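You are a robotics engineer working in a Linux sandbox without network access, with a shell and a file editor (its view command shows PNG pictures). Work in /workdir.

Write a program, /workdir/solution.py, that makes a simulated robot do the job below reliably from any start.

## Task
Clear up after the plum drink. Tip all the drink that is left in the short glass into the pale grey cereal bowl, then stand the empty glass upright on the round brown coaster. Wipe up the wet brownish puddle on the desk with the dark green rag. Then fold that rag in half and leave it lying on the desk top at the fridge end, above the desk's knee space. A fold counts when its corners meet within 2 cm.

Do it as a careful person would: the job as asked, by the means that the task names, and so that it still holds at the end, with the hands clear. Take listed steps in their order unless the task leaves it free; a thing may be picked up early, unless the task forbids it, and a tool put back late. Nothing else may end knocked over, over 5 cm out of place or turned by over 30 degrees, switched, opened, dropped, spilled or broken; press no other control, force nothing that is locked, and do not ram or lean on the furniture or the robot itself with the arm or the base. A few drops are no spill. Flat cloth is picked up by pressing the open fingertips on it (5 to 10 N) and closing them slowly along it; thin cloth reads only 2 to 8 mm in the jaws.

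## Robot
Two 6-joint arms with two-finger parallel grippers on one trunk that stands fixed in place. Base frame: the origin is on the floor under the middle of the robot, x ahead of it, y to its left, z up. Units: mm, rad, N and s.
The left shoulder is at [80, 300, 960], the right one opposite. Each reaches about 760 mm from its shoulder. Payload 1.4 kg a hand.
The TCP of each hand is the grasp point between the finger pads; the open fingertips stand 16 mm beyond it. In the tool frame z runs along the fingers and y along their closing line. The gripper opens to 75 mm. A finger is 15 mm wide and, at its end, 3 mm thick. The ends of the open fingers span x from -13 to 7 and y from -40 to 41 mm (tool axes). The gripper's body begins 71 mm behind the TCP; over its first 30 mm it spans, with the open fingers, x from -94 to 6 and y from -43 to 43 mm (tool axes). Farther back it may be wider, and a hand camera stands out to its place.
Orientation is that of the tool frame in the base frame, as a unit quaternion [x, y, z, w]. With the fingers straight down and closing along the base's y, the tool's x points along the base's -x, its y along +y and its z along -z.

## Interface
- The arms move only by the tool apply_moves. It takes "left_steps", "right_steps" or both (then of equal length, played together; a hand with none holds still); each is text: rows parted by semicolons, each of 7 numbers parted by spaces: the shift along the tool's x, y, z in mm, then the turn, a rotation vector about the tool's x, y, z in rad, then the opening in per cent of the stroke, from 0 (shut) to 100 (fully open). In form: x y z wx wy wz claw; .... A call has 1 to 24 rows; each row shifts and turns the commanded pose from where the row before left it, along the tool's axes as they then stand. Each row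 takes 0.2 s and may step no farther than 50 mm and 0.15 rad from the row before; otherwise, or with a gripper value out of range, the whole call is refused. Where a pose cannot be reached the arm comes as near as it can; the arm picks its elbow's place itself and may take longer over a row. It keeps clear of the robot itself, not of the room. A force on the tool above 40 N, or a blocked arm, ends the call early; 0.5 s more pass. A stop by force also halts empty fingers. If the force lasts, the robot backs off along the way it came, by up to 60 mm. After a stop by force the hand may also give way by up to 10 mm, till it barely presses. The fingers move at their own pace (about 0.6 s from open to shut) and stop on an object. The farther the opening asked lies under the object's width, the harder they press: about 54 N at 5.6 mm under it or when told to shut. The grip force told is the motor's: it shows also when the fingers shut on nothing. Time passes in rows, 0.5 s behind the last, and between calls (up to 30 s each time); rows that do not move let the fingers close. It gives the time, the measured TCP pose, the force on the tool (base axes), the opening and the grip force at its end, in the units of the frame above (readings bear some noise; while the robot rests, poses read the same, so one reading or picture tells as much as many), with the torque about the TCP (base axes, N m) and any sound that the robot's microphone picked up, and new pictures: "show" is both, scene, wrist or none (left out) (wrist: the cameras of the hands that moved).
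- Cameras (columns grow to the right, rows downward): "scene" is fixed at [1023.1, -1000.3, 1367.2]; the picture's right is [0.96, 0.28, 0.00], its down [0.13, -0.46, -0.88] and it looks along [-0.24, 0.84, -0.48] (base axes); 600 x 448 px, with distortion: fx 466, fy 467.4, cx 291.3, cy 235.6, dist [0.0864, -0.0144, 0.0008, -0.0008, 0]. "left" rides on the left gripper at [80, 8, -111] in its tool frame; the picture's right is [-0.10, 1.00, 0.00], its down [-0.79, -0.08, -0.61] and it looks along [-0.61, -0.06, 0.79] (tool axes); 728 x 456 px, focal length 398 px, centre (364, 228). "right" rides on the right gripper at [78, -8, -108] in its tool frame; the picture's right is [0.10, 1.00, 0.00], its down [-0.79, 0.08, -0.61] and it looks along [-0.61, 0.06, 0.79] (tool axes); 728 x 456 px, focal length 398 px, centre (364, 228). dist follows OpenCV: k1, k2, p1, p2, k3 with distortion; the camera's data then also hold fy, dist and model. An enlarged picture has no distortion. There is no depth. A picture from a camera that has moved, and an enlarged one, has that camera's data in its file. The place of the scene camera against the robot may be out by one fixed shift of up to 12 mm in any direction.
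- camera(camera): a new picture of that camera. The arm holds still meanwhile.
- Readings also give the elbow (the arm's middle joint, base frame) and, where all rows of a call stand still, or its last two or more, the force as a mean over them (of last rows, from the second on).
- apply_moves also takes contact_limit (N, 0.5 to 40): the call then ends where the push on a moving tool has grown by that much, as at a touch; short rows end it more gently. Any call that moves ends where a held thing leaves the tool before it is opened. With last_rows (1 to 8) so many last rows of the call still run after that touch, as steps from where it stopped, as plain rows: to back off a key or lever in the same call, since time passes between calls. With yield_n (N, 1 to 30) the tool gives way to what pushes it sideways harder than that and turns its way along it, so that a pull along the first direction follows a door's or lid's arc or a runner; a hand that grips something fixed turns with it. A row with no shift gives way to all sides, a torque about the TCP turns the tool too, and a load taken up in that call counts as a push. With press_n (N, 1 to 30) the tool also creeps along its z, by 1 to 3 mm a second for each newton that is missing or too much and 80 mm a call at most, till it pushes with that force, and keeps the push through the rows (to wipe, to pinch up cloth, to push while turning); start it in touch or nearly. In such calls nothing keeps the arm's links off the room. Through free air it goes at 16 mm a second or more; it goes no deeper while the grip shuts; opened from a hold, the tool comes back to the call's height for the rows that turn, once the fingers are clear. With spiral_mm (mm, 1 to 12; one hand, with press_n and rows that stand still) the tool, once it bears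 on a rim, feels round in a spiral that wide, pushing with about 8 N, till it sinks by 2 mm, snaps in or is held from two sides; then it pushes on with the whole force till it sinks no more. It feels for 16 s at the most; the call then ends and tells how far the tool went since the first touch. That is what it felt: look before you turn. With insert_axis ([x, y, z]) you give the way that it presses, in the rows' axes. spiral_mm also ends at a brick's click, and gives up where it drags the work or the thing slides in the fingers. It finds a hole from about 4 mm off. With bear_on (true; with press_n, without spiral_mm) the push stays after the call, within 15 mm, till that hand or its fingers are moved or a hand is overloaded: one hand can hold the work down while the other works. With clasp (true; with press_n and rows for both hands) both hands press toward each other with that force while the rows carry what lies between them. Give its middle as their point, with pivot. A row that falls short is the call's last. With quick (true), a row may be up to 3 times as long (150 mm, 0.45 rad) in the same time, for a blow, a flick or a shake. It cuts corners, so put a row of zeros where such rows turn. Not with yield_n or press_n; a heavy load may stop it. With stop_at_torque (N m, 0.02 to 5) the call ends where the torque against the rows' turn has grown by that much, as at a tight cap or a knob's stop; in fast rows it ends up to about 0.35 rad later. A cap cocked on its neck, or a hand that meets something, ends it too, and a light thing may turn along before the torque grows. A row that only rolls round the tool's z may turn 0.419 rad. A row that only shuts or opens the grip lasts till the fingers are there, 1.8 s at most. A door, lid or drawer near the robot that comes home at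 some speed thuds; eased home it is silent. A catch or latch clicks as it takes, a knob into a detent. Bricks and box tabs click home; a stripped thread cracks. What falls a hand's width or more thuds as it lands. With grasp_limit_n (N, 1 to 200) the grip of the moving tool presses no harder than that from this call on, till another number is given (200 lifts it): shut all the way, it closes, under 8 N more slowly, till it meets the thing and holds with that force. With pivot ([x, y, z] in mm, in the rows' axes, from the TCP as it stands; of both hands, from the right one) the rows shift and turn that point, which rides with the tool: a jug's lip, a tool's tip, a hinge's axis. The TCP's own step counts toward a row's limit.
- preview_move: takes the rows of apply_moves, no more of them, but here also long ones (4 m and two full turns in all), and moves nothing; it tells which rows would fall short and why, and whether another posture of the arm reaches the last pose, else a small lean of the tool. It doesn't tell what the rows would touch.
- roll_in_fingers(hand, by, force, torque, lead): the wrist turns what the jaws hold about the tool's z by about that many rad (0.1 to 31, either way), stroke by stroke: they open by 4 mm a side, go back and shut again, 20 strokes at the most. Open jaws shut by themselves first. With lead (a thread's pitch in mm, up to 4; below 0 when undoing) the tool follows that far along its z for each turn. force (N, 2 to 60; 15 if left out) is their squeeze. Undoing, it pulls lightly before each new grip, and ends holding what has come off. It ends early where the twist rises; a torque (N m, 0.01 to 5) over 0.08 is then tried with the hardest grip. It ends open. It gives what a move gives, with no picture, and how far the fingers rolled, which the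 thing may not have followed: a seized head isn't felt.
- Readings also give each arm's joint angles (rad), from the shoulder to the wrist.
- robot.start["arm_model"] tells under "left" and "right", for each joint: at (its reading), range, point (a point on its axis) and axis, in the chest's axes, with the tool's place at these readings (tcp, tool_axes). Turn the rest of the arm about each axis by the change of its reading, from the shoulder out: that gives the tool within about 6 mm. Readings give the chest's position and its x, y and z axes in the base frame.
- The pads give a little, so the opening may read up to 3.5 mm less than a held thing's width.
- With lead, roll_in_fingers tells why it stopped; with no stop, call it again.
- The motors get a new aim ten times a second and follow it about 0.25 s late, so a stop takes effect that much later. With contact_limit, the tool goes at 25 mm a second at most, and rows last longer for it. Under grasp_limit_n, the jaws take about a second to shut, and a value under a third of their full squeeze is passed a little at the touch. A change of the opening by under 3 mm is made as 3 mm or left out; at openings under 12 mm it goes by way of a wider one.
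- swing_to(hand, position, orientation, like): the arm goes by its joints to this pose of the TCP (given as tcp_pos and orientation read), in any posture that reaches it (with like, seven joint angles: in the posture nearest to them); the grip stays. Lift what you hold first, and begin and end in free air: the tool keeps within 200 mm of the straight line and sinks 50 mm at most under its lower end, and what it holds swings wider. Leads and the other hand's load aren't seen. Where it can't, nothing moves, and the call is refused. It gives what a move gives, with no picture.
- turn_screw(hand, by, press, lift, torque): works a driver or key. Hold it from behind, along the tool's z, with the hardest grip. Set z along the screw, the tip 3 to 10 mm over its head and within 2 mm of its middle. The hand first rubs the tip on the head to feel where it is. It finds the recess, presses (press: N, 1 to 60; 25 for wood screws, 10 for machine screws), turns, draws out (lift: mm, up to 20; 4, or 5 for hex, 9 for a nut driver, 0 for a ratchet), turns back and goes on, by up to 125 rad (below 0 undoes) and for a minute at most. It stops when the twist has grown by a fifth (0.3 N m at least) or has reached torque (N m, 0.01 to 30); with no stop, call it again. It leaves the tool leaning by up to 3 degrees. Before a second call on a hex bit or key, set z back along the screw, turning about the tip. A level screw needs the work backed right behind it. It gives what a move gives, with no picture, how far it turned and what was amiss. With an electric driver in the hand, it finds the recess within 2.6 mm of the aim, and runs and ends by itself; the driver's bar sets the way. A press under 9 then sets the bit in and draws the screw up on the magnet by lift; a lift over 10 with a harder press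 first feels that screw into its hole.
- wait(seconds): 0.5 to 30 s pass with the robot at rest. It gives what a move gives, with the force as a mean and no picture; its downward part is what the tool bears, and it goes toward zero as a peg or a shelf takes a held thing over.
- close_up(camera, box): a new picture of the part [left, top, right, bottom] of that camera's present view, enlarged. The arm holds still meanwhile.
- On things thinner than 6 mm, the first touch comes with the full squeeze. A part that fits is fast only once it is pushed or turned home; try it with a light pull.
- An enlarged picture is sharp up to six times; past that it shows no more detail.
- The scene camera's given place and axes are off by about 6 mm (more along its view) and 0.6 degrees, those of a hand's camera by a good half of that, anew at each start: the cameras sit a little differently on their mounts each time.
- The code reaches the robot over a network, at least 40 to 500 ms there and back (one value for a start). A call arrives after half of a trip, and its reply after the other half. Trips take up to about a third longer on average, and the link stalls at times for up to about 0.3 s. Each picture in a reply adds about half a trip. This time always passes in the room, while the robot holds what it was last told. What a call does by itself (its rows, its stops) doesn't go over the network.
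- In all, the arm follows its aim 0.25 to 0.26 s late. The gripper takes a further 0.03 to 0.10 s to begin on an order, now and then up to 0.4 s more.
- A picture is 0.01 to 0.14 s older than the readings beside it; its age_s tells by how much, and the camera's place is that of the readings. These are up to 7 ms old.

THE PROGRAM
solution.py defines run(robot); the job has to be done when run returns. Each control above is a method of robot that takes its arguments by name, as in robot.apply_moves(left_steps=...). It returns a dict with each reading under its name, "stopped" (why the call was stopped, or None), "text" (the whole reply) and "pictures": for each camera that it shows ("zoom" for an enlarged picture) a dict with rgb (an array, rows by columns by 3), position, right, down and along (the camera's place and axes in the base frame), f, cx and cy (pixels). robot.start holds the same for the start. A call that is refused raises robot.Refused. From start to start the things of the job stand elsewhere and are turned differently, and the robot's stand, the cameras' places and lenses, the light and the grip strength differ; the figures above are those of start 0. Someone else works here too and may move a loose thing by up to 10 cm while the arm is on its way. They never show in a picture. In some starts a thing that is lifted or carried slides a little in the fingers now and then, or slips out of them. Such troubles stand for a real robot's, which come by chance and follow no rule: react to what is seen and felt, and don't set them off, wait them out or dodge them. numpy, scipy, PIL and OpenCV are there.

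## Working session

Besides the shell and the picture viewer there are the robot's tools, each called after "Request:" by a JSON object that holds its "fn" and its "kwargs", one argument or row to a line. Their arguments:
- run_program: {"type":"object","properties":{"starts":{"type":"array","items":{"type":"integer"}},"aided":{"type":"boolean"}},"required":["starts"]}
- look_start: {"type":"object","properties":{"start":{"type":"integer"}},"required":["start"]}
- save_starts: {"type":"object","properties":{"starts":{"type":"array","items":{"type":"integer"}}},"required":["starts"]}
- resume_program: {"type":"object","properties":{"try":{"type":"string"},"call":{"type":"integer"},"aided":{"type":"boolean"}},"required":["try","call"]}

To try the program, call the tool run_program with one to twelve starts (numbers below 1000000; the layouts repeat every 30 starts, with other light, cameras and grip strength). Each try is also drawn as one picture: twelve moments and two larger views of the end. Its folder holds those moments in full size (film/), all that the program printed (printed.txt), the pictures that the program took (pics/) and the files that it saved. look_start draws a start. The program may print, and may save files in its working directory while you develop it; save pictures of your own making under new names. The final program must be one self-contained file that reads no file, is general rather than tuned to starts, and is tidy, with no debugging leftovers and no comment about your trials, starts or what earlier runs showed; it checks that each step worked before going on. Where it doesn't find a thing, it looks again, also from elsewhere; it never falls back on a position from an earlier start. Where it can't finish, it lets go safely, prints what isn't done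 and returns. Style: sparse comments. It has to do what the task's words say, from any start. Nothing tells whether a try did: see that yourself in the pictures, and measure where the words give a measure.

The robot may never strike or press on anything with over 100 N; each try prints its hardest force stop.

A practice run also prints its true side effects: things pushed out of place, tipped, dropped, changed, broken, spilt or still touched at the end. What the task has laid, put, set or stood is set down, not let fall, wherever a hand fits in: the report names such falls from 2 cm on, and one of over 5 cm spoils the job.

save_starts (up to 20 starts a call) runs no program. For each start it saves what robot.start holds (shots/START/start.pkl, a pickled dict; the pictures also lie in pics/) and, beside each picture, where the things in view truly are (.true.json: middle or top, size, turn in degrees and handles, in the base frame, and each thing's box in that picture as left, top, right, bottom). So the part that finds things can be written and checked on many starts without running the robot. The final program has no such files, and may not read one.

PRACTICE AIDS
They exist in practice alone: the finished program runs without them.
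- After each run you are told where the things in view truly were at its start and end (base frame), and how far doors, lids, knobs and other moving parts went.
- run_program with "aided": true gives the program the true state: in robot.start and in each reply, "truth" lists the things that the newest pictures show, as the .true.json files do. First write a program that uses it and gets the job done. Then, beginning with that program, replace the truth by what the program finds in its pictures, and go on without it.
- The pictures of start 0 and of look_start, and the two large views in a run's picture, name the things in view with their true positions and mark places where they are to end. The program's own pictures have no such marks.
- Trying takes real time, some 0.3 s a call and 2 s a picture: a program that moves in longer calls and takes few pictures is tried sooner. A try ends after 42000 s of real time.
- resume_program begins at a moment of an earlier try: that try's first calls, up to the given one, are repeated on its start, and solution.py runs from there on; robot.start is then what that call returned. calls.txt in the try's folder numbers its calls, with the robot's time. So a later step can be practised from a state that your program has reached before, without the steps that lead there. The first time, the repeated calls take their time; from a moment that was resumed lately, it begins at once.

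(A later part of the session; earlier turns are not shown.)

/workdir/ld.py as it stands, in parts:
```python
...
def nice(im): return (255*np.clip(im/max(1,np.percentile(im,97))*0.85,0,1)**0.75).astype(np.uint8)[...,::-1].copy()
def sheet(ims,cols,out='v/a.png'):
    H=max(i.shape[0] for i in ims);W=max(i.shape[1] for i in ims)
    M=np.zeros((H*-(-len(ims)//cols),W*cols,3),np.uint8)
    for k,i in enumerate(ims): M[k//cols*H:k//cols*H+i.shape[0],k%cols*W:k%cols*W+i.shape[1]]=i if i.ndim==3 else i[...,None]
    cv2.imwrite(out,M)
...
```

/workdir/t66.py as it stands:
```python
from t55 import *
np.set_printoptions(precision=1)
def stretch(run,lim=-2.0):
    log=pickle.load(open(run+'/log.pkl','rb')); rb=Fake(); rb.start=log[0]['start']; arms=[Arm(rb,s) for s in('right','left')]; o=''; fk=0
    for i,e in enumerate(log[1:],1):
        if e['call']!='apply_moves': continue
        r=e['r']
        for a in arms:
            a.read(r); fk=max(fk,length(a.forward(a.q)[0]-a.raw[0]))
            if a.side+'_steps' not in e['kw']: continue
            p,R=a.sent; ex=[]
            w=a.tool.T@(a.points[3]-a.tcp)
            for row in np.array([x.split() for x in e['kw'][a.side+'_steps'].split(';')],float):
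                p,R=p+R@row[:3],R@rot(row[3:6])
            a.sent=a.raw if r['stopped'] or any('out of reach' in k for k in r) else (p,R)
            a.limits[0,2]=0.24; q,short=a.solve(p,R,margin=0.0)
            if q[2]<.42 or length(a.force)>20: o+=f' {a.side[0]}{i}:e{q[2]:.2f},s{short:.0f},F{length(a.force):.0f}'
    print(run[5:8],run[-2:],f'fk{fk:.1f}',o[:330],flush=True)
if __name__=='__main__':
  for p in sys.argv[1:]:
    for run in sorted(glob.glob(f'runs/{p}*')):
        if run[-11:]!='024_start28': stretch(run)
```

Request:
{"fn": "run_program", "kwargs": {
  "starts": [98,93,54,56,103,100],
  "aided": true
}}

```text
start 98: the program ran to its end; ended at 347 s after 160 calls; force stops 0; side effects: none; picture: runs/028_start98/film.png
truly, at the start (base frame, mm): short glass middle [806.0, -302.0, 816.0], turned 132.0 degrees; cereal bowl middle [800.0, -113.0, 814.0], turned 151.0 degrees; coaster middle [560.0, -284.0, 783.0], turned 13.0 degrees; green rag middle [553.0, 209.0, 787.0], its own corners [[446.0, 281.0, 783.0], [449.0, 266.0, 790.0], [626.0, 300.0, 790.0], [625.0, 303.0, 783.0]], 53% lying open; wide desk drawer middle [652.0, -76.0, 670.0], slid to 0.0 (shut 0.0, open 340.0)
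truly, at the end (base frame, mm): short glass middle [564.0, -284.0, 822.0], turned 133.0 degrees; cereal bowl middle [800.0, -113.0, 814.0], turned 151.0 degrees; coaster middle [560.0, -284.0, 783.0], turned 13.0 degrees; green rag middle [561.0, 132.0, 787.0], its own corners [[467.0, 207.0, 783.0], [470.0, 207.0, 790.0], [641.0, 215.0, 795.0], [647.0, 209.0, 784.0]], 52% lying open
truly, parts that move: wide desk drawer slides from 0 (shut) to 340 (open) mm: 0 at the start, 0 to 0 on the way, 0 at the end; top desk drawer slides from 0 (shut) to 340 (open) mm: 0 at the start, 0 to 0 on the way, 0 at the end; chair seat turns from 0 (shut) to 360 (open) degrees: 0 at the start, 0 to 0 on the way, 0 at the end

start 93: the program ran to its end; ended at 286 s after 147 calls; force stops 0; side effects: none; picture: runs/028_start93/film.png
truly, at the start (base frame, mm): short glass middle [688.0, -297.0, 816.0], turned 52.0 degrees; cereal bowl middle [770.0, -42.0, 814.0], turned -162.0 degrees; coaster middle [537.0, -182.0, 783.0], turned -160.0 degrees; green rag middle [553.0, 209.0, 787.0], its own corners [[446.0, 281.0, 783.0], [449.0, 266.0, 790.0], [626.0, 300.0, 790.0], [625.0, 303.0, 783.0]], 53% lying open; desk top fridge end top [790.0, -90.0, 780.0], turned -90.0 degrees; wide desk drawer middle [652.0, -76.0, 670.0], slid to 0.0 (shut 0.0, open 340.0)
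truly, at the end (base frame, mm): short glass middle [539.0, -181.0, 822.0], turned 66.0 degrees; cereal bowl middle [770.0, -42.0, 814.0], turned -162.0 degrees; coaster middle [537.0, -182.0, 783.0], turned -160.0 degrees; green rag middle [550.0, 136.0, 787.0], its own corners [[454.0, 208.0, 783.0], [458.0, 206.0, 790.0], [627.0, 220.0, 797.0], [633.0, 215.0, 784.0]], 52% lying open; desk top fridge end top [790.0, -90.0, 780.0], turned -90.0 degrees
truly, parts that move: wide desk drawer slides from 0 (shut) to 340 (open) mm: 0 at the start, 0 to 0 on the way, 0 at the end; chair seat turns from 0 (shut) to 360 (open) degrees: 0 at the start, 0 to 0 on the way, 0 at the end

start 54: the program ran to its end; ended at 259 s after 143 calls; force stops 0; side effects: none; picture: runs/028_start54/film.png
truly, at the start (base frame, mm): short glass middle [690.0, -252.0, 816.0], turned -109.0 degrees; cereal bowl middle [753.0, -81.0, 814.0], turned 116.0 degrees; coaster middle [568.0, -327.0, 783.0], turned 17.0 degrees; green rag middle [553.0, 209.0, 787.0], its own corners [[446.0, 281.0, 783.0], [449.0, 266.0, 790.0], [626.0, 300.0, 790.0], [625.0, 303.0, 783.0]], 53% lying open; desk top fridge end top [790.0, -90.0, 780.0], turned -90.0 degrees; wide desk drawer middle [652.0, -76.0, 670.0], slid to 0.0 (shut 0.0, open 340.0)
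truly, at the end (base frame, mm): short glass middle [569.0, -329.0, 822.0], turned -117.0 degrees; cereal bowl middle [753.0, -81.0, 814.0], turned 116.0 degrees; coaster middle [568.0, -327.0, 783.0], turned 17.0 degrees; green rag middle [557.0, 132.0, 787.0], its own corners [[459.0, 204.0, 783.0], [472.0, 197.0, 790.0], [637.0, 214.0, 796.0], [639.0, 214.0, 784.0]], 51% lying open; desk top fridge end top [790.0, -90.0, 780.0], turned -90.0 degrees
truly, parts that move: wide desk drawer slides from 0 (shut) to 340 (open) mm: 0 at the start, 0 to 0 on the way, 0 at the end; top desk drawer slides from 0 (shut) to 340 (open) mm: 0 at the start, 0 to 0 on the way, 0 at the end; chair seat turns from 0 (shut) to 360 (open) degrees: 0 at the start, 0 to 0 on the way, 0 at the end

start 56: the program ran to its end; ended at 261 s after 145 calls; force stops 0; side effects: none; picture: runs/028_start56/film.png
truly, at the start (base frame, mm): short glass middle [768.0, -245.0, 816.0], turned 102.0 degrees; cereal bowl middle [751.0, -53.0, 814.0], turned -135.0 degrees; coaster middle [569.0, -238.0, 783.0], turned -24.0 degrees; green rag middle [553.0, 209.0, 787.0], its own corners [[446.0, 281.0, 783.0], [449.0, 266.0, 790.0], [626.0, 300.0, 790.0], [625.0, 303.0, 783.0]], 53% lying open; wide desk drawer middle [652.0, -76.0, 670.0], slid to 0.0 (shut 0.0, open 340.0)
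truly, at the end (base frame, mm): short glass middle [571.0, -236.0, 822.0], turned 108.0 degrees; cereal bowl middle [751.0, -53.0, 814.0], turned -135.0 degrees; coaster middle [569.0, -238.0, 783.0], turned -24.0 degrees; green rag middle [556.0, 139.0, 787.0], its own corners [[467.0, 218.0, 783.0], [471.0, 216.0, 790.0], [642.0, 216.0, 796.0], [646.0, 208.0, 784.0]], 52% lying open; desk top fridge end top [790.0, -90.0, 780.0], turned -90.0 degrees
truly, parts that move: wide desk drawer slides from 0 (shut) to 340 (open) mm: 0 at the start, 0 to 0 on the way, 0 at the end; chair seat turns from 0 (shut) to 360 (open) degrees: 0 at the start, 0 to 0 on the way, 0 at the end

start 103: the program ran to its end; ended at 289 s after 130 calls; force stops 0; side effects: none; picture: runs/028_start103/film.png
truly, at the start (base frame, mm): short glass middle [732.0, -284.0, 816.0], turned -122.0 degrees; cereal bowl middle [758.0, -107.0, 814.0], turned 30.0 degrees; coaster middle [579.0, -323.0, 783.0], turned 106.0 degrees; green rag middle [603.0, 209.0, 787.0], its own corners [[496.0, 281.0, 783.0], [499.0, 266.0, 790.0], [676.0, 300.0, 790.0], [675.0, 303.0, 783.0]], 53% lying open; desk top fridge end top [840.0, -90.0, 780.0], turned -90.0 degrees; wide desk drawer middle [702.0, -76.0, 670.0], slid to 0.0 (shut 0.0, open 340.0)
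truly, at the end (base frame, mm): short glass middle [582.0, -325.0, 822.0], turned -127.0 degrees; cereal bowl middle [758.0, -107.0, 814.0], turned 30.0 degrees; coaster middle [579.0, -323.0, 783.0], turned 106.0 degrees; green rag middle [602.0, 121.0, 788.0], its own corners [[514.0, 200.0, 783.0], [513.0, 205.0, 789.0], [685.0, 193.0, 796.0], [693.0, 191.0, 784.0]], 52% lying open; desk top fridge end top [840.0, -90.0, 780.0], turned -90.0 degrees
truly, parts that move: wide desk drawer slides from 0 (shut) to 340 (open) mm: 0 at the start, 0 to 0 on the way, 0 at the end; top desk drawer slides from 0 (shut) to 340 (open) mm: 0 at the start, 0 to 0 on the way, 0 at the end; chair seat turns from 0 (shut) to 360 (open) degrees: 0 at the start, 0 to 0 on the way, 0 at the end

start 100: the program ran to its end; ended at 229 s after 128 calls; force stops 0; side effects: none; picture: runs/028_start100/film.png
truly, at the start (base frame, mm): short glass middle [762.0, -409.0, 816.0], turned -149.0 degrees; cereal bowl middle [659.0, -160.0, 814.0], turned -177.0 degrees; coaster middle [518.0, -395.0, 783.0], turned 114.0 degrees; green rag middle [553.0, 159.0, 787.0], its own corners [[446.0, 231.0, 783.0], [449.0, 216.0, 790.0], [626.0, 250.0, 790.0], [625.0, 253.0, 783.0]], 53% lying open; desk top fridge end top [790.0, -140.0, 780.0], turned -90.0 degrees; top desk drawer middle [656.0, -719.0, 672.0], slid to 0.0 (shut 0.0, open 340.0)
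truly, at the end (base frame, mm): short glass middle [518.0, -396.0, 822.0], turned -152.0 degrees; cereal bowl middle [659.0, -160.0, 814.0], turned -177.0 degrees; coaster middle [518.0, -395.0, 783.0], turned 114.0 degrees; green rag middle [552.0, 142.0, 787.0], its own corners [[456.0, 217.0, 783.0], [454.0, 216.0, 790.0], [628.0, 227.0, 797.0], [635.0, 223.0, 784.0]], 53% lying open; desk top fridge end top [790.0, -140.0, 780.0], turned -90.0 degrees
truly, parts that move: top desk drawer slides from 0 (shut) to 340 (open) mm: 0 at the start, 0 to 0 on the way, 0 at the end; wide desk drawer slides from 0 (shut) to 340 (open) mm: 0 at the start, 0 to 0 on the way, 0 at the end; chair seat turns from 0 (shut) to 360 (open) degrees: 0 at the start, 0 to 0 on the way, 0 at the end
```

```bash
cd /workdir; ls runs | tail -7; for s in 98 93 54 56 103 100; do echo "== $s"; grep -E "STOP|REACH|SOUND|way_to|pour |take |set_down|stand |gap|Traceback" runs/028_start$s/notes.txt | cut -c1-170; cat runs/028_start$s/printed.txt; done; python3 t66.py 028
```

```text
027_start54
028_start100
028_start103
028_start54
028_start56
028_start93
028_start98
== 98
[49 t107] take  -> None open 67.3 trim [1.9 0.2 4. ] mouth [-17.9  -0.   -4.9] foot [ 751.7 -299.8  780. ] full True true [ 755.3 -300.9  816. ] tilt 0
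[54 t116] way_to_pour  -> (90,30,114) open 67.3 trim [1.9 0.2 4. ] mouth [-22.2   0.   -4.7] foot [ 696.8 -299.8  894.7] full True true [ 699.3 -300.9  926. ] tilt 4
[64 t143] pour  -> None open 67.3 trim [ 8.   3.9 26.6] mouth [-21.6   0.   -4.9] foot [ 668.2 -142.6  933.4] full False true [ 668.3 -141.9  965. ] tilt 1
[77 t169] set_down  -> None open 74.9 trim [ 6.4 -0.4  6.4] mouth [-21.    0.5  -5.7] foot [ 524.7 -284.3  871.8] full False true [ 563.3 -282.9  822. ] tilt 0
[81 t175] stand  -> True open 74.9 trim [0. 0. 0.] mouth [-21.    0.5  -5.7] foot [ 416.6 -287.9  874. ] full False true [ 563.3 -282.9  822. ] tilt 0
[84 t181] find  -> Rag[[444, 284], [623, 307], [656, 143], [477, 113]] turn 8 w 180 d 170 own [[446, 281, 783], [449, 266, 790], [626, 300, 790], [625, 303, 783]] gaps 17
[97 t216] find  -> Rag[[455, 273], [634, 291], [652, 119], [482, 103]] turn 6 w 180 d 172 own [[457, 269, 783], [460, 254, 790], [637, 277, 790], [637, 280, 783]] gaps 17
[106 t234] find  -> Rag[[465, 213], [644, 211], [652, 39], [482, 64]] turn -1 w 179 d 160 own [[468, 209, 783], [469, 194, 790], [647, 202, 790], [647, 205, 783]] gaps 17
[115 t252] find  -> Rag[[464, 205], [641, 208], [654, 41], [479, 50]] turn 1 w 177 d 161 own [[466, 202, 783], [467, 187, 790], [644, 201, 790], [643, 203, 783]] gaps 17 
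[117 t256] seams  -> [21.  3.] own [[466, 202, 783], [467, 187, 790], [644, 201, 790], [643, 203, 783]] gaps 17 7 open 0.5 top 808.0
[123 t267] peek  -> [[475.9 218.2 780. ] [651.2 203.8 780. ]] own [[466, 202, 783], [467, 187, 790], [644, 201, 790], [643, 203, 783]] gaps 17 7 open 0.5 top 808.0
[131 t283] scoop  -> True own [[478, 209, 783], [494, 178, 790], [637, 188, 794], [652, 202, 784]] gaps 36 23 open 0.51 top 799.0 | r [493.8 177.5 793.3] o3.6 | l [637.6 
[136 t288] peek  -> [[470.3 221.3 780. ] [647.4 215.8 780. ]] own [[468, 208, 783], [482, 181, 810], [627, 187, 831], [648, 208, 784]] gaps 41 56 open 0.52 top 831.0 | r 
[145 t313] peek  -> [[465.3 214.3 780. ] [649.4 216.8 780. ]] own [[468, 208, 783], [484, 196, 820], [626, 192, 821], [648, 208, 784]] gaps 42 46 open 0.51 top 829.0 | r 
[150 t324] lay  -> None own [[467, 207, 783], [470, 207, 790], [641, 215, 795], [647, 209, 784]] gaps 8 14 open 0.52 top 798.0
[157 t338] find  -> Rag[[463, 213], [636, 222], [658, 48], [476, 57]] turn 3 w 173 d 166 own [[467, 207, 783], [470, 207, 790], [641, 215, 795], [647, 209, 784]] gaps 8 1
[159 t342] seams  -> [6.5 0. ] own [[467, 207, 783], [470, 207, 790], [641, 215, 795], [647, 209, 784]] gaps 8 14 open 0.52 top 798.0
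[159 t342] gap  -> 12.4 own [[467, 207, 783], [470, 207, 790], [641, 215, 795], [647, 209, 784]] gaps 8 14 open 0.52 top 798.0
== 93
[35 t67] take  -> None open 67.5 trim [ 0.1  1.8 -0.6] mouth [-25.3  -0.   -7.1] foot [ 691.1 -300.6  780. ] full True true [ 691.8 -301.1  816. ] tilt 0
[41 t76] way_to_pour  -> (90,30,114) open 67.5 trim [ 7.3  1.8 35.4] mouth [-27.7   0.   -5.7] foot [ 694.2 -300.2  902.2] full True true [ 692.8 -300.1  935. ] tilt 0
[52 t102] pour  -> None open 67.2 trim [ 6.   0.3 25. ] mouth [-28.3   0.5  -6. ] foot [645.  -93.4 930.7] full False true [641.8 -92.1 963. ] tilt 1
[65 t124] set_down  -> None open 75.0 trim [11.   1.  10.9] mouth [-27.6   0.   -6.2] foot [ 512.9 -192.5  874.5] full False true [ 542.8 -185.1  822. ] tilt 0
[69 t129] stand  -> True open 75.0 trim [0. 0. 0.] mouth [-27.6   0.   -6.2] foot [ 409.9 -216.8  876.7] full False true [ 542.8 -185.1  822. ] tilt 0
[72 t134] find  -> Rag[[448, 281], [625, 304], [659, 141], [481, 112]] turn 8 w 178 d 169 own [[446, 281, 783], [449, 266, 790], [626, 300, 790], [625, 303, 783]] gaps 17
[86 t167] find  -> Rag[[457, 272], [635, 286], [649, 115], [479, 101]] turn 4 w 178 d 172 own [[455, 271, 783], [457, 256, 790], [635, 275, 790], [635, 278, 783]] gaps 17
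[98 t194] find  -> Rag[[537, 215], [716, 220], [724, 48], [549, 42]] turn 1 w 179 d 173 own [[536, 214, 783], [537, 199, 790], [716, 207, 790], [716, 210, 783]] gaps 17 8
[107 t210] find  -> Rag[[459, 206], [637, 216], [650, 45], [477, 33]] turn 3 w 178 d 172 own [[457, 205, 783], [459, 189, 790], [637, 205, 790], [637, 207, 783]] gaps 18 
[109 t214] seams  -> [19.5  1.5] own [[457, 205, 783], [459, 189, 790], [637, 205, 790], [637, 207, 783]] gaps 18 7 open 0.52 top 795.0
[115 t224] peek  -> [[472.9 209.8 780. ] [645.6 202.7 780. ]] own [[457, 205, 783], [459, 189, 790], [637, 205, 790], [637, 207, 783]] gaps 18 7 open 0.52 top 795.0
[122 t235] scoop  -> True own [[467, 213, 783], [482, 183, 790], [629, 198, 793], [641, 211, 784]] gaps 34 20 open 0.51 top 798.0 | r [487.2 179.5 792.5] o5.0 | l [627.2 
[127 t240] peek  -> [[466.  212.2 780. ] [638.5 213.6 780. ]] own [[456, 209, 783], [472, 184, 817], [618, 192, 824], [635, 215, 784]] gaps 45 49 open 0.53 top 825.0 | r 
[136 t263] peek  -> [[463.  209.2 780. ] [636.5 218.6 780. ]] own [[456, 209, 783], [472, 196, 822], [617, 192, 832], [636, 214, 784]] gaps 44 56 open 0.51 top 833.0 | r 
[141 t271] lay  -> None own [[454, 208, 783], [458, 206, 789], [627, 220, 797], [633, 215, 784]] gaps 7 15 open 0.52 top 798.0
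[144 t279] find  -> Rag[[453, 212], [629, 224], [645, 55], [471, 53]] turn 4 w 176 d 165 own [[454, 208, 783], [458, 206, 790], [627, 220, 797], [633, 215, 784]] gaps 8 1
[146 t282] seams  -> [4.5 1.5] own [[454, 208, 783], [458, 206, 790], [627, 220, 797], [633, 215, 784]] gaps 8 15 open 0.52 top 798.0
[146 t282] gap  -> 5.4 own [[454, 208, 783], [458, 206, 790], [627, 220, 797], [633, 215, 784]] gaps 8 15 open 0.52 top 798.0
== 54
[31 t59] take  -> None open 69.1 trim [-1.5  0.4 -5.4] mouth [-30.2   0.   -7.7] foot [ 675.3 -254.8  780. ] full True true [ 676.4 -256.3  816. ] tilt 0
[37 t68] way_to_pour  -> (80,0,114) open 69.1 trim [13.9  2.9 33.4] mouth [-30.7   0.   -6.9] foot [ 675.8 -254.1  892.2] full True true [ 676.4 -255.3  925. ] tilt 1
[46 t89] pour  -> None open 69.1 trim [10.2  2.3 26.7] mouth [-28.1  -0.5  -9.3] foot [ 643.7 -115.4  939.4] full False true [ 644.4 -115.3  973. ] tilt 2
[59 t110] set_down  -> None open 75.0 trim [ 8.2 -2.4  6.9] mouth [-30.2   0.   -7.2] foot [ 522.1 -329.7  871.3] full False true [ 555.4 -333.3  822. ] tilt 0
[63 t116] stand  -> True open 75.0 trim [0. 0. 0.] mouth [-30.2   0.   -7.2] foot [ 422.2 -323.2  878.2] full False true [ 555.4 -333.3  822. ] tilt 0
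[66 t120] find  -> Rag[[446, 285], [624, 308], [656, 144], [479, 115]] turn 8 w 180 d 170 own [[446, 281, 783], [449, 266, 790], [626, 300, 790], [625, 303, 783]] gaps 17
[79 t150] find  -> Rag[[456, 271], [635, 289], [653, 119], [483, 100]] turn 6 w 179 d 172 own [[456, 266, 783], [458, 251, 790], [636, 275, 790], [635, 278, 783]] gaps 17
[88 t166] find  -> Rag[[464, 219], [639, 218], [651, 47], [479, 69]] turn -0 w 175 d 160 own [[464, 215, 783], [465, 199, 790], [643, 209, 790], [643, 211, 783]] gaps 17 
[97 t180] find  -> Rag[[462, 209], [638, 211], [653, 45], [476, 53]] turn 1 w 177 d 161 own [[462, 206, 783], [463, 190, 790], [639, 204, 790], [639, 207, 783]] gaps 17 8
[99 t184] seams  -> [21.  2.] own [[462, 206, 783], [463, 190, 790], [639, 204, 790], [639, 207, 783]] gaps 17 8 open 0.51 top 807.0
[105 t193] peek  -> [[454.3 206.8 780. ] [632.8 201.  780. ]] own [[462, 206, 783], [463, 190, 790], [639, 204, 790], [639, 207, 783]] gaps 17 8 open 0.51 top 807.0
[113 t205] scoop  -> True own [[470, 207, 783], [486, 178, 787], [632, 194, 801], [648, 209, 784]] gaps 33 28 open 0.51 top 801.0 | r [487.1 175.5 791.7] o4.0 | l [630.7 
[118 t210] peek  -> [[455.6 211.  780. ] [629.3 210.5 780. ]] own [[464, 207, 783], [477, 185, 811], [623, 192, 833], [643, 212, 784]] gaps 38 57 open 0.53 top 833.0 | r 
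[127 t231] peek  -> [[452.6 208.  780. ] [629.3 214.5 780. ]] own [[464, 207, 783], [483, 193, 821], [624, 191, 837], [643, 212, 784]] gaps 45 60 open 0.5 top 837.0 | r [
[133 t240] lay  -> None own [[459, 204, 783], [472, 197, 790], [637, 214, 796], [639, 214, 784]] gaps 16 12 open 0.51 top 799.0
[140 t252] find  -> Rag[[459, 212], [635, 223], [652, 58], [475, 60]] turn 4 w 176 d 160 own [[459, 204, 783], [472, 197, 790], [637, 214, 796], [639, 214, 784]] gaps 16 
[142 t256] seams  -> [0. 0.] own [[459, 204, 783], [472, 197, 790], [637, 214, 796], [639, 214, 784]] gaps 16 12 open 0.51 top 799.0
[142 t256] gap  -> 7.0 own [[459, 204, 783], [472, 197, 790], [637, 214, 796], [639, 214, 784]] gaps 16 12 open 0.51 top 799.0
== 56
[48 t82] take  -> None open 68.2 trim [-1.6  1.  -7.3] mouth [-31.6   0.   -9.7] foot [ 750.2 -245.3  780. ] full True true [ 752.8 -244.8  816. ] tilt 0
[54 t91] way_to_pour  -> (85,20,114) open 68.2 trim [ 5.6  2.8 28.8] mouth [-34.8   0.   -8.7] foot [ 696.9 -249.2  892. ] full True true [ 698.8 -248.8  926. ] tilt 1
[63 t112] pour  -> None open 67.7 trim [ 5.6  2.8 28.8] mouth [-33.9  -0.5  -5.2] foot [644.9 -92.9 936.2] full False true [646.8 -90.8 970. ] tilt 2
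[75 t131] set_down  -> None open 75.0 trim [8.2 0.3 8.7] mouth [-33.2  -0.5  -5.4] foot [ 548.9 -240.7  873.1] full False true [ 583.8 -233.8  822. ] tilt 0
[79 t137] stand  -> True open 75.0 trim [0. 0. 0.] mouth [-33.2  -0.5  -5.4] foot [ 449.5 -252.7  880.9] full False true [ 583.8 -233.8  822. ] tilt 0
[82 t141] find  -> Rag[[446, 282], [622, 305], [657, 142], [479, 112]] turn 8 w 178 d 170 own [[446, 281, 783], [449, 266, 790], [626, 300, 790], [625, 303, 783]] gaps 17
[95 t172] find  -> Rag[[458, 273], [636, 289], [654, 117], [482, 100]] turn 5 w 179 d 173 own [[459, 270, 783], [461, 255, 790], [639, 276, 790], [638, 279, 783]] gaps 17
[104 t188] find  -> Rag[[465, 214], [639, 205], [650, 42], [473, 40]] turn -3 w 174 d 168 own [[467, 212, 783], [467, 196, 790], [643, 202, 790], [642, 205, 783]] gaps 17
[106 t191] seams  -> [20.  1.] own [[467, 212, 783], [467, 196, 790], [643, 202, 790], [642, 205, 783]] gaps 17 8 open 0.52 top 792.0
[112 t200] peek  -> [[488.2 222.2 780. ] [664.3 205.6 780. ]] own [[467, 212, 783], [467, 196, 790], [643, 202, 790], [642, 205, 783]] gaps 17 8 open 0.52 top 792.0
[120 t212] scoop  -> True own [[477, 221, 783], [489, 189, 790], [637, 195, 797], [653, 206, 785]] gaps 35 23 open 0.52 top 799.0 | r [490.9 186.1 790.5] o5.4 | l [638.6 
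[125 t217] peek  -> [[482.3 226.8 780. ] [661.7 215.2 780. ]] own [[468, 218, 783], [481, 190, 822], [624, 189, 828], [646, 209, 784]] gaps 50 53 open 0.52 top 831.0 | r 
[134 t239] peek  -> [[481.3 225.8 780. ] [661.7 218.2 780. ]] own [[468, 219, 783], [481, 202, 824], [625, 190, 828], [647, 208, 784]] gaps 46 52 open 0.5 top 833.0 | r [
[139 t247] lay  -> None own [[467, 218, 783], [471, 216, 790], [642, 216, 796], [646, 208, 784]] gaps 8 15 open 0.52 top 803.0
[142 t254] find  -> Rag[[465, 227], [641, 219], [641, 52], [471, 63]] turn -3 w 176 d 165 own [[467, 218, 783], [471, 216, 790], [642, 216, 796], [646, 208, 784]] gaps 8 
[144 t258] seams  -> [4.  1.5] own [[467, 218, 783], [471, 216, 790], [642, 216, 796], [646, 208, 784]] gaps 8 15 open 0.52 top 803.0
[144 t258] gap  -> 5.4 own [[467, 218, 783], [471, 216, 790], [642, 216, 796], [646, 208, 784]] gaps 8 15 open 0.52 top 803.0
== 103
[31 t71] take  -> None open 67.8 trim [-2.7  1.9 -8.3] mouth [-32.5  -0.   -8.8] foot [ 714.7 -282.5  780. ] full True true [ 717.2 -282.5  816. ] tilt 0
[37 t82] way_to_pour  -> (85,0,114) open 67.8 trim [10.3  0.3 36.3] mouth [-33.6   0.   -8.4] foot [ 701.1 -284.   891.7] full True true [ 702.2 -282.5  925. ] tilt 1
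[48 t110] pour  -> None open 67.8 trim [ 6.7 -0.9 26.8] mouth [-31.9   0.5 -10.2] foot [ 641.3 -137.2  932.2] full False true [ 644.2 -136.5  967. ] tilt 1
[60 t135] set_down  -> None open 75.1 trim [ 7.7 -0.7  8.4] mouth [-32.3   0.   -9.9] foot [ 531.4 -323.3  871.7] full False true [ 567.2 -324.5  822. ] tilt 0
[64 t141] stand  -> True open 75.1 trim [0. 0. 0.] mouth [-32.3   0.   -9.9] foot [ 434.  -318.   880.7] full False true [ 567.2 -324.5  822. ] tilt 0
[67 t147] find  -> Rag[[495, 283], [675, 308], [708, 142], [528, 112]] turn 8 w 182 d 172 own [[496, 281, 783], [499, 266, 790], [676, 300, 790], [675, 303, 783]] gaps 17
[80 t183] find  -> Rag[[505, 274], [685, 293], [706, 120], [532, 100]] turn 6 w 181 d 175 own [[505, 270, 783], [508, 255, 790], [685, 278, 790], [685, 281, 783]] gaps 17
[89 t202] find  -> Rag[[515, 199], [687, 195], [701, 25], [521, 24]] turn -1 w 172 d 172 own [[516, 195, 783], [516, 180, 790], [691, 185, 790], [690, 188, 783]] gaps 17 
[91 t206] seams  -> [21.5  7. ] own [[516, 195, 783], [516, 180, 790], [691, 185, 790], [690, 188, 783]] gaps 17 8 open 0.52 top 792.0
[97 t217] peek  -> [[506.  203.4 780. ] [695.9 186.5 780. ]] own [[516, 195, 783], [516, 180, 790], [691, 185, 790], [690, 188, 783]] gaps 17 8 open 0.52 top 792.0
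[104 t231] scoop  -> True own [[525, 204, 783], [539, 173, 791], [688, 175, 794], [700, 186, 784]] gaps 35 19 open 0.52 top 798.0 | r [539.4 169.2 790.8] o5.1 | l [690.9 
[109 t236] peek  -> [[503.4 211.9 780. ] [680.7 201.5 780. ]] own [[515, 201, 783], [530, 175, 819], [681, 178, 831], [693, 192, 784]] gaps 47 50 open 0.52 top 831.0 | r 
[118 t260] peek  -> [[501.4 207.9 780. ] [682.7 203.5 780. ]] own [[515, 201, 783], [532, 190, 828], [668, 177, 821], [694, 191, 784]] gaps 49 47 open 0.5 top 836.0 | r [
[124 t272] lay  -> None own [[514, 200, 783], [513, 205, 789], [685, 193, 796], [693, 191, 784]] gaps 8 15 open 0.52 top 804.0
[127 t280] find  -> Rag[[510, 211], [687, 197], [688, 38], [517, 45]] turn -5 w 178 d 161 own [[514, 200, 783], [513, 205, 789], [685, 193, 796], [693, 191, 784]] gaps 8 
[129 t284] seams  -> [1.  2.5] own [[514, 200, 783], [513, 205, 789], [685, 193, 796], [693, 191, 784]] gaps 8 15 open 0.52 top 804.0
[129 t284] gap  -> 7.5 own [[514, 200, 783], [513, 205, 789], [685, 193, 796], [693, 191, 784]] gaps 8 15 open 0.52 top 804.0
== 100
[31 t58] take  -> None open 69.0 trim [ -3.5  -0.  -10. ] mouth [-31.   -0.   -8.8] foot [ 752.8 -419.1  780. ] full True true [ 753.3 -418.4  816. ] tilt 0
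[37 t67] way_to_pour  -> (80,0,109) open 69.0 trim [ 6.8 -2.3 26.3] mouth [-34.1   0.5  -7.8] foot [ 687.8 -408.   889. ] full True true [ 687.3 -409.4  921. ] tilt 2
[47 t90] pour  -> None open 69.0 trim [12.4 -2.6 23.3] mouth [-34.    0.5  -7.8] foot [ 552.7 -193.6  938.4] full False true [ 550.3 -195.4  971. ] tilt 2
[59 t109] set_down  -> None open 74.9 trim [ 7.2 -4.6  6.7] mouth [-33.9   0.5  -7.7] foot [ 477.  -398.5  872.2] full False true [ 509.3 -405.4  822. ] tilt 0
[63 t115] stand  -> True open 74.9 trim [0. 0. 0.] mouth [-33.9   0.5  -7.7] foot [ 384.2 -375.6  880.3] full False true [ 509.3 -405.4  822. ] tilt 0
[66 t119] find  -> Rag[[449, 239], [624, 261], [661, 98], [481, 69]] turn 7 w 176 d 170 own [[446, 231, 783], [449, 216, 790], [626, 250, 790], [625, 253, 783]] gaps 17 8
[78 t145] find  -> Rag[[458, 224], [635, 240], [656, 68], [484, 50]] turn 5 w 177 d 175 own [[455, 215, 783], [458, 199, 790], [635, 222, 790], [635, 225, 783]] gaps 18 8
[87 t158] find  -> Rag[[460, 221], [634, 226], [654, 55], [482, 52]] turn 1 w 175 d 170 own [[456, 214, 783], [458, 198, 790], [636, 213, 790], [636, 216, 783]] gaps 18 8
[89 t162] seams  -> [22.   0.5] own [[456, 214, 783], [458, 198, 790], [636, 213, 790], [636, 216, 783]] gaps 18 8 open 0.51 top 793.0
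[95 t171] peek  -> [[455.9 217.8 780. ] [635.7 203.3 780. ]] own [[456, 214, 783], [458, 198, 790], [636, 213, 790], [636, 216, 783]] gaps 18 8 open 0.51 top 793.0
[103 t183] scoop  -> True own [[465, 220, 783], [480, 189, 791], [627, 208, 792], [639, 220, 784]] gaps 35 19 open 0.52 top 798.0 | r [484.2 191.4 792.3] o4.3 | l [625.3 
[108 t187] peek  -> [[451.1 217.8 780. ] [625.4 222.9 780. ]] own [[457, 217, 783], [472, 194, 820], [619, 200, 826], [636, 224, 784]] gaps 46 51 open 0.52 top 827.0 | r 
[117 t207] peek  -> [[451.1 219.8 780. ] [625.4 223.9 780. ]] own [[457, 218, 783], [469, 198, 817], [616, 206, 830], [637, 222, 784]] gaps 41 53 open 0.51 top 830.0 | r 
[122 t215] lay  -> None own [[456, 217, 783], [454, 216, 790], [628, 227, 797], [635, 223, 784]] gaps 7 15 open 0.53 top 797.0
[125 t223] find  -> Rag[[456, 225], [633, 235], [653, 67], [474, 65]] turn 3 w 177 d 165 own [[456, 217, 783], [454, 216, 790], [628, 227, 797], [635, 223, 784]] gaps 7 1
[127 t226] seams  -> [8. 0.] own [[456, 217, 783], [454, 216, 790], [628, 227, 797], [635, 223, 784]] gaps 7 15 open 0.53 top 797.0
[127 t226] gap  -> 8.0 own [[456, 217, 783], [454, 216, 790], [628, 227, 797], [635, 223, 784]] gaps 7 15 open 0.53 top 797.0
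028 00 fk1.2 
028 03 fk1.2 
028 54 fk1.2 
028 56 fk1.2 
028 93 fk1.1 
028 98 fk1.4 
```

View /workdir/runs/028_start98/film.png

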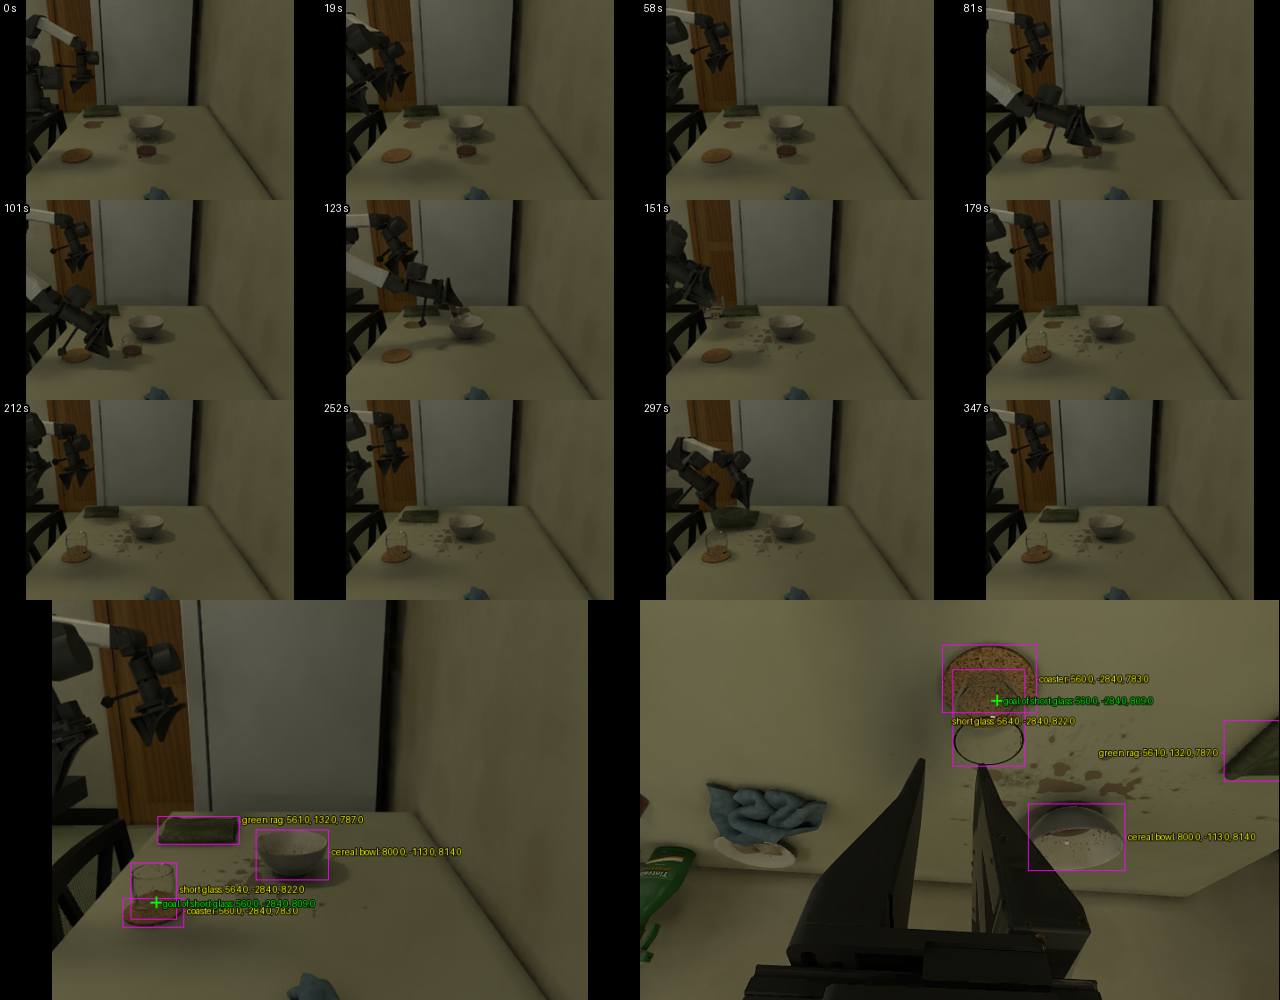

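```bash
cd /workdir; ls runs/028_start98/film runs/028_start98 | head -40; cat > t69.py <<'E'
import sys,glob,cv2,numpy as np
from ld import sheet,nice
ims=[]
for p in sys.argv[1:]:
  for run in sorted(glob.glob(f'runs/{p}*')):
    im=cv2.imread(run+'/film.png')
    if im is None: continue
    im=im[600:,640:]; im=nice(im[...,::-1].astype(np.float32)); im=cv2.resize(im,None,fx=.66,fy=.66,interpolation=cv2.INTER_AREA)
    cv2.putText(im,run[5:],(4,14),0,.5,(0,0,255),1); ims.append(im)
sheet(ims,3)
E
python3 t69.py 028
```

```text
runs/028_start98:
calls.txt
film
film.png
log.pkl
notes.txt
pics
printed.txt
solution.py

runs/028_start98/film:
00_0s.png
01_19s.png
02_58s.png
03_81s.png
04_101s.png
05_123s.png
06_151s.png
07_179s.png
08_212s.png
09_252s.png
10_297s.png
11_347s.png
```

View /workdir/v/a.png

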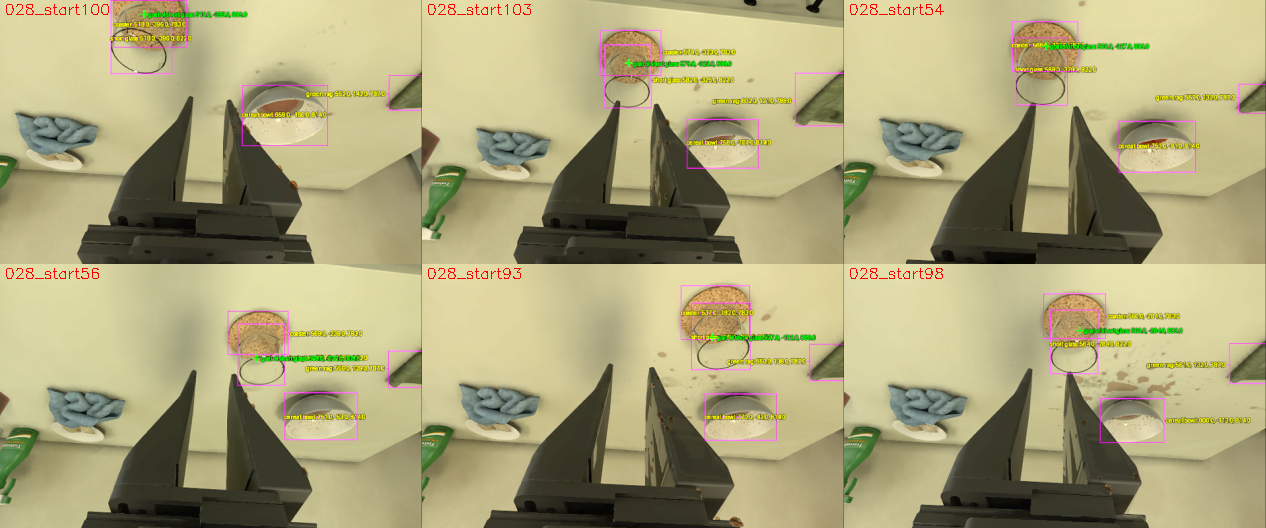

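```bash
cd /workdir; python3 t69.py 026; cp v/a.png v/b.png; python3 t69.py 022 023_start8 023_start6 023_start16 023_start13 024_start23 024_start22; for r in runs/02[2346]_*; do echo -n "${r:5} $(grep -o 'way_to_pour  -> ([^)]*)' $r/notes.txt | head -1 | cut -c17-) h$(grep 'way_to_pour' $r/notes.txt | head -1 | grep -o 'mouth [^]]*]'| cut -c7-14) | "; done
```

```text
022_start11  h | 022_start13  h | 022_start14  h | 022_start16  h | 022_start20  h | 022_start21  h | 022_start6  h | 022_start8  h | 023_start11  h | 023_start13  h | 023_start14  h | 023_start16  h | 023_start20  h | 023_start21  h | 023_start6  h | 023_start8  h | 024_start10 (90,-20,114) h[-27.9   | 024_start12 (75,0,114) h[-27.9   | 024_start15 (75,0,114) h[-36.6   | 024_start17 (85,0,114) h[-33.9   | 024_start18 (80,0,114) h[-22.9   | 024_start19 (80,0,114) h[-22.7   | 024_start2 (85,0,114) h[-31.7   | 024_start22  h | 024_start23 (90,20,114) h[-21.3   | 024_start27 (85,0,114) h[-22.8   | 024_start28  h | 024_start7 (75,0,114) h[-35.    | 026_start18 (80,0,114) h[-24.8   | 026_start22 (85,10,114) h[-27.7   | 026_start28 (85,0,114) h[-25.1   | 026_start30 (80,10,114) h[-28.3   | 026_start31 (85,0,114) h[-20.9   | 026_start34 (80,0,114) h[-29.7   | 026_start35 (80,0,114) h[-19.4   | 026_start39 (80,0,114) h[-25.4   | 026_start54 (75,0,114) h[-32.9   | 026_start56 (85,20,114) h[-31.3   | 026_start59 (80,0,114) h[-30.7   | 026_start68 (90,30,114) h[-37.2   | grep: runs/024_start28/notes.txt: No such file or directory
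grep: runs/024_start28/notes.txt: No such file or directory
```

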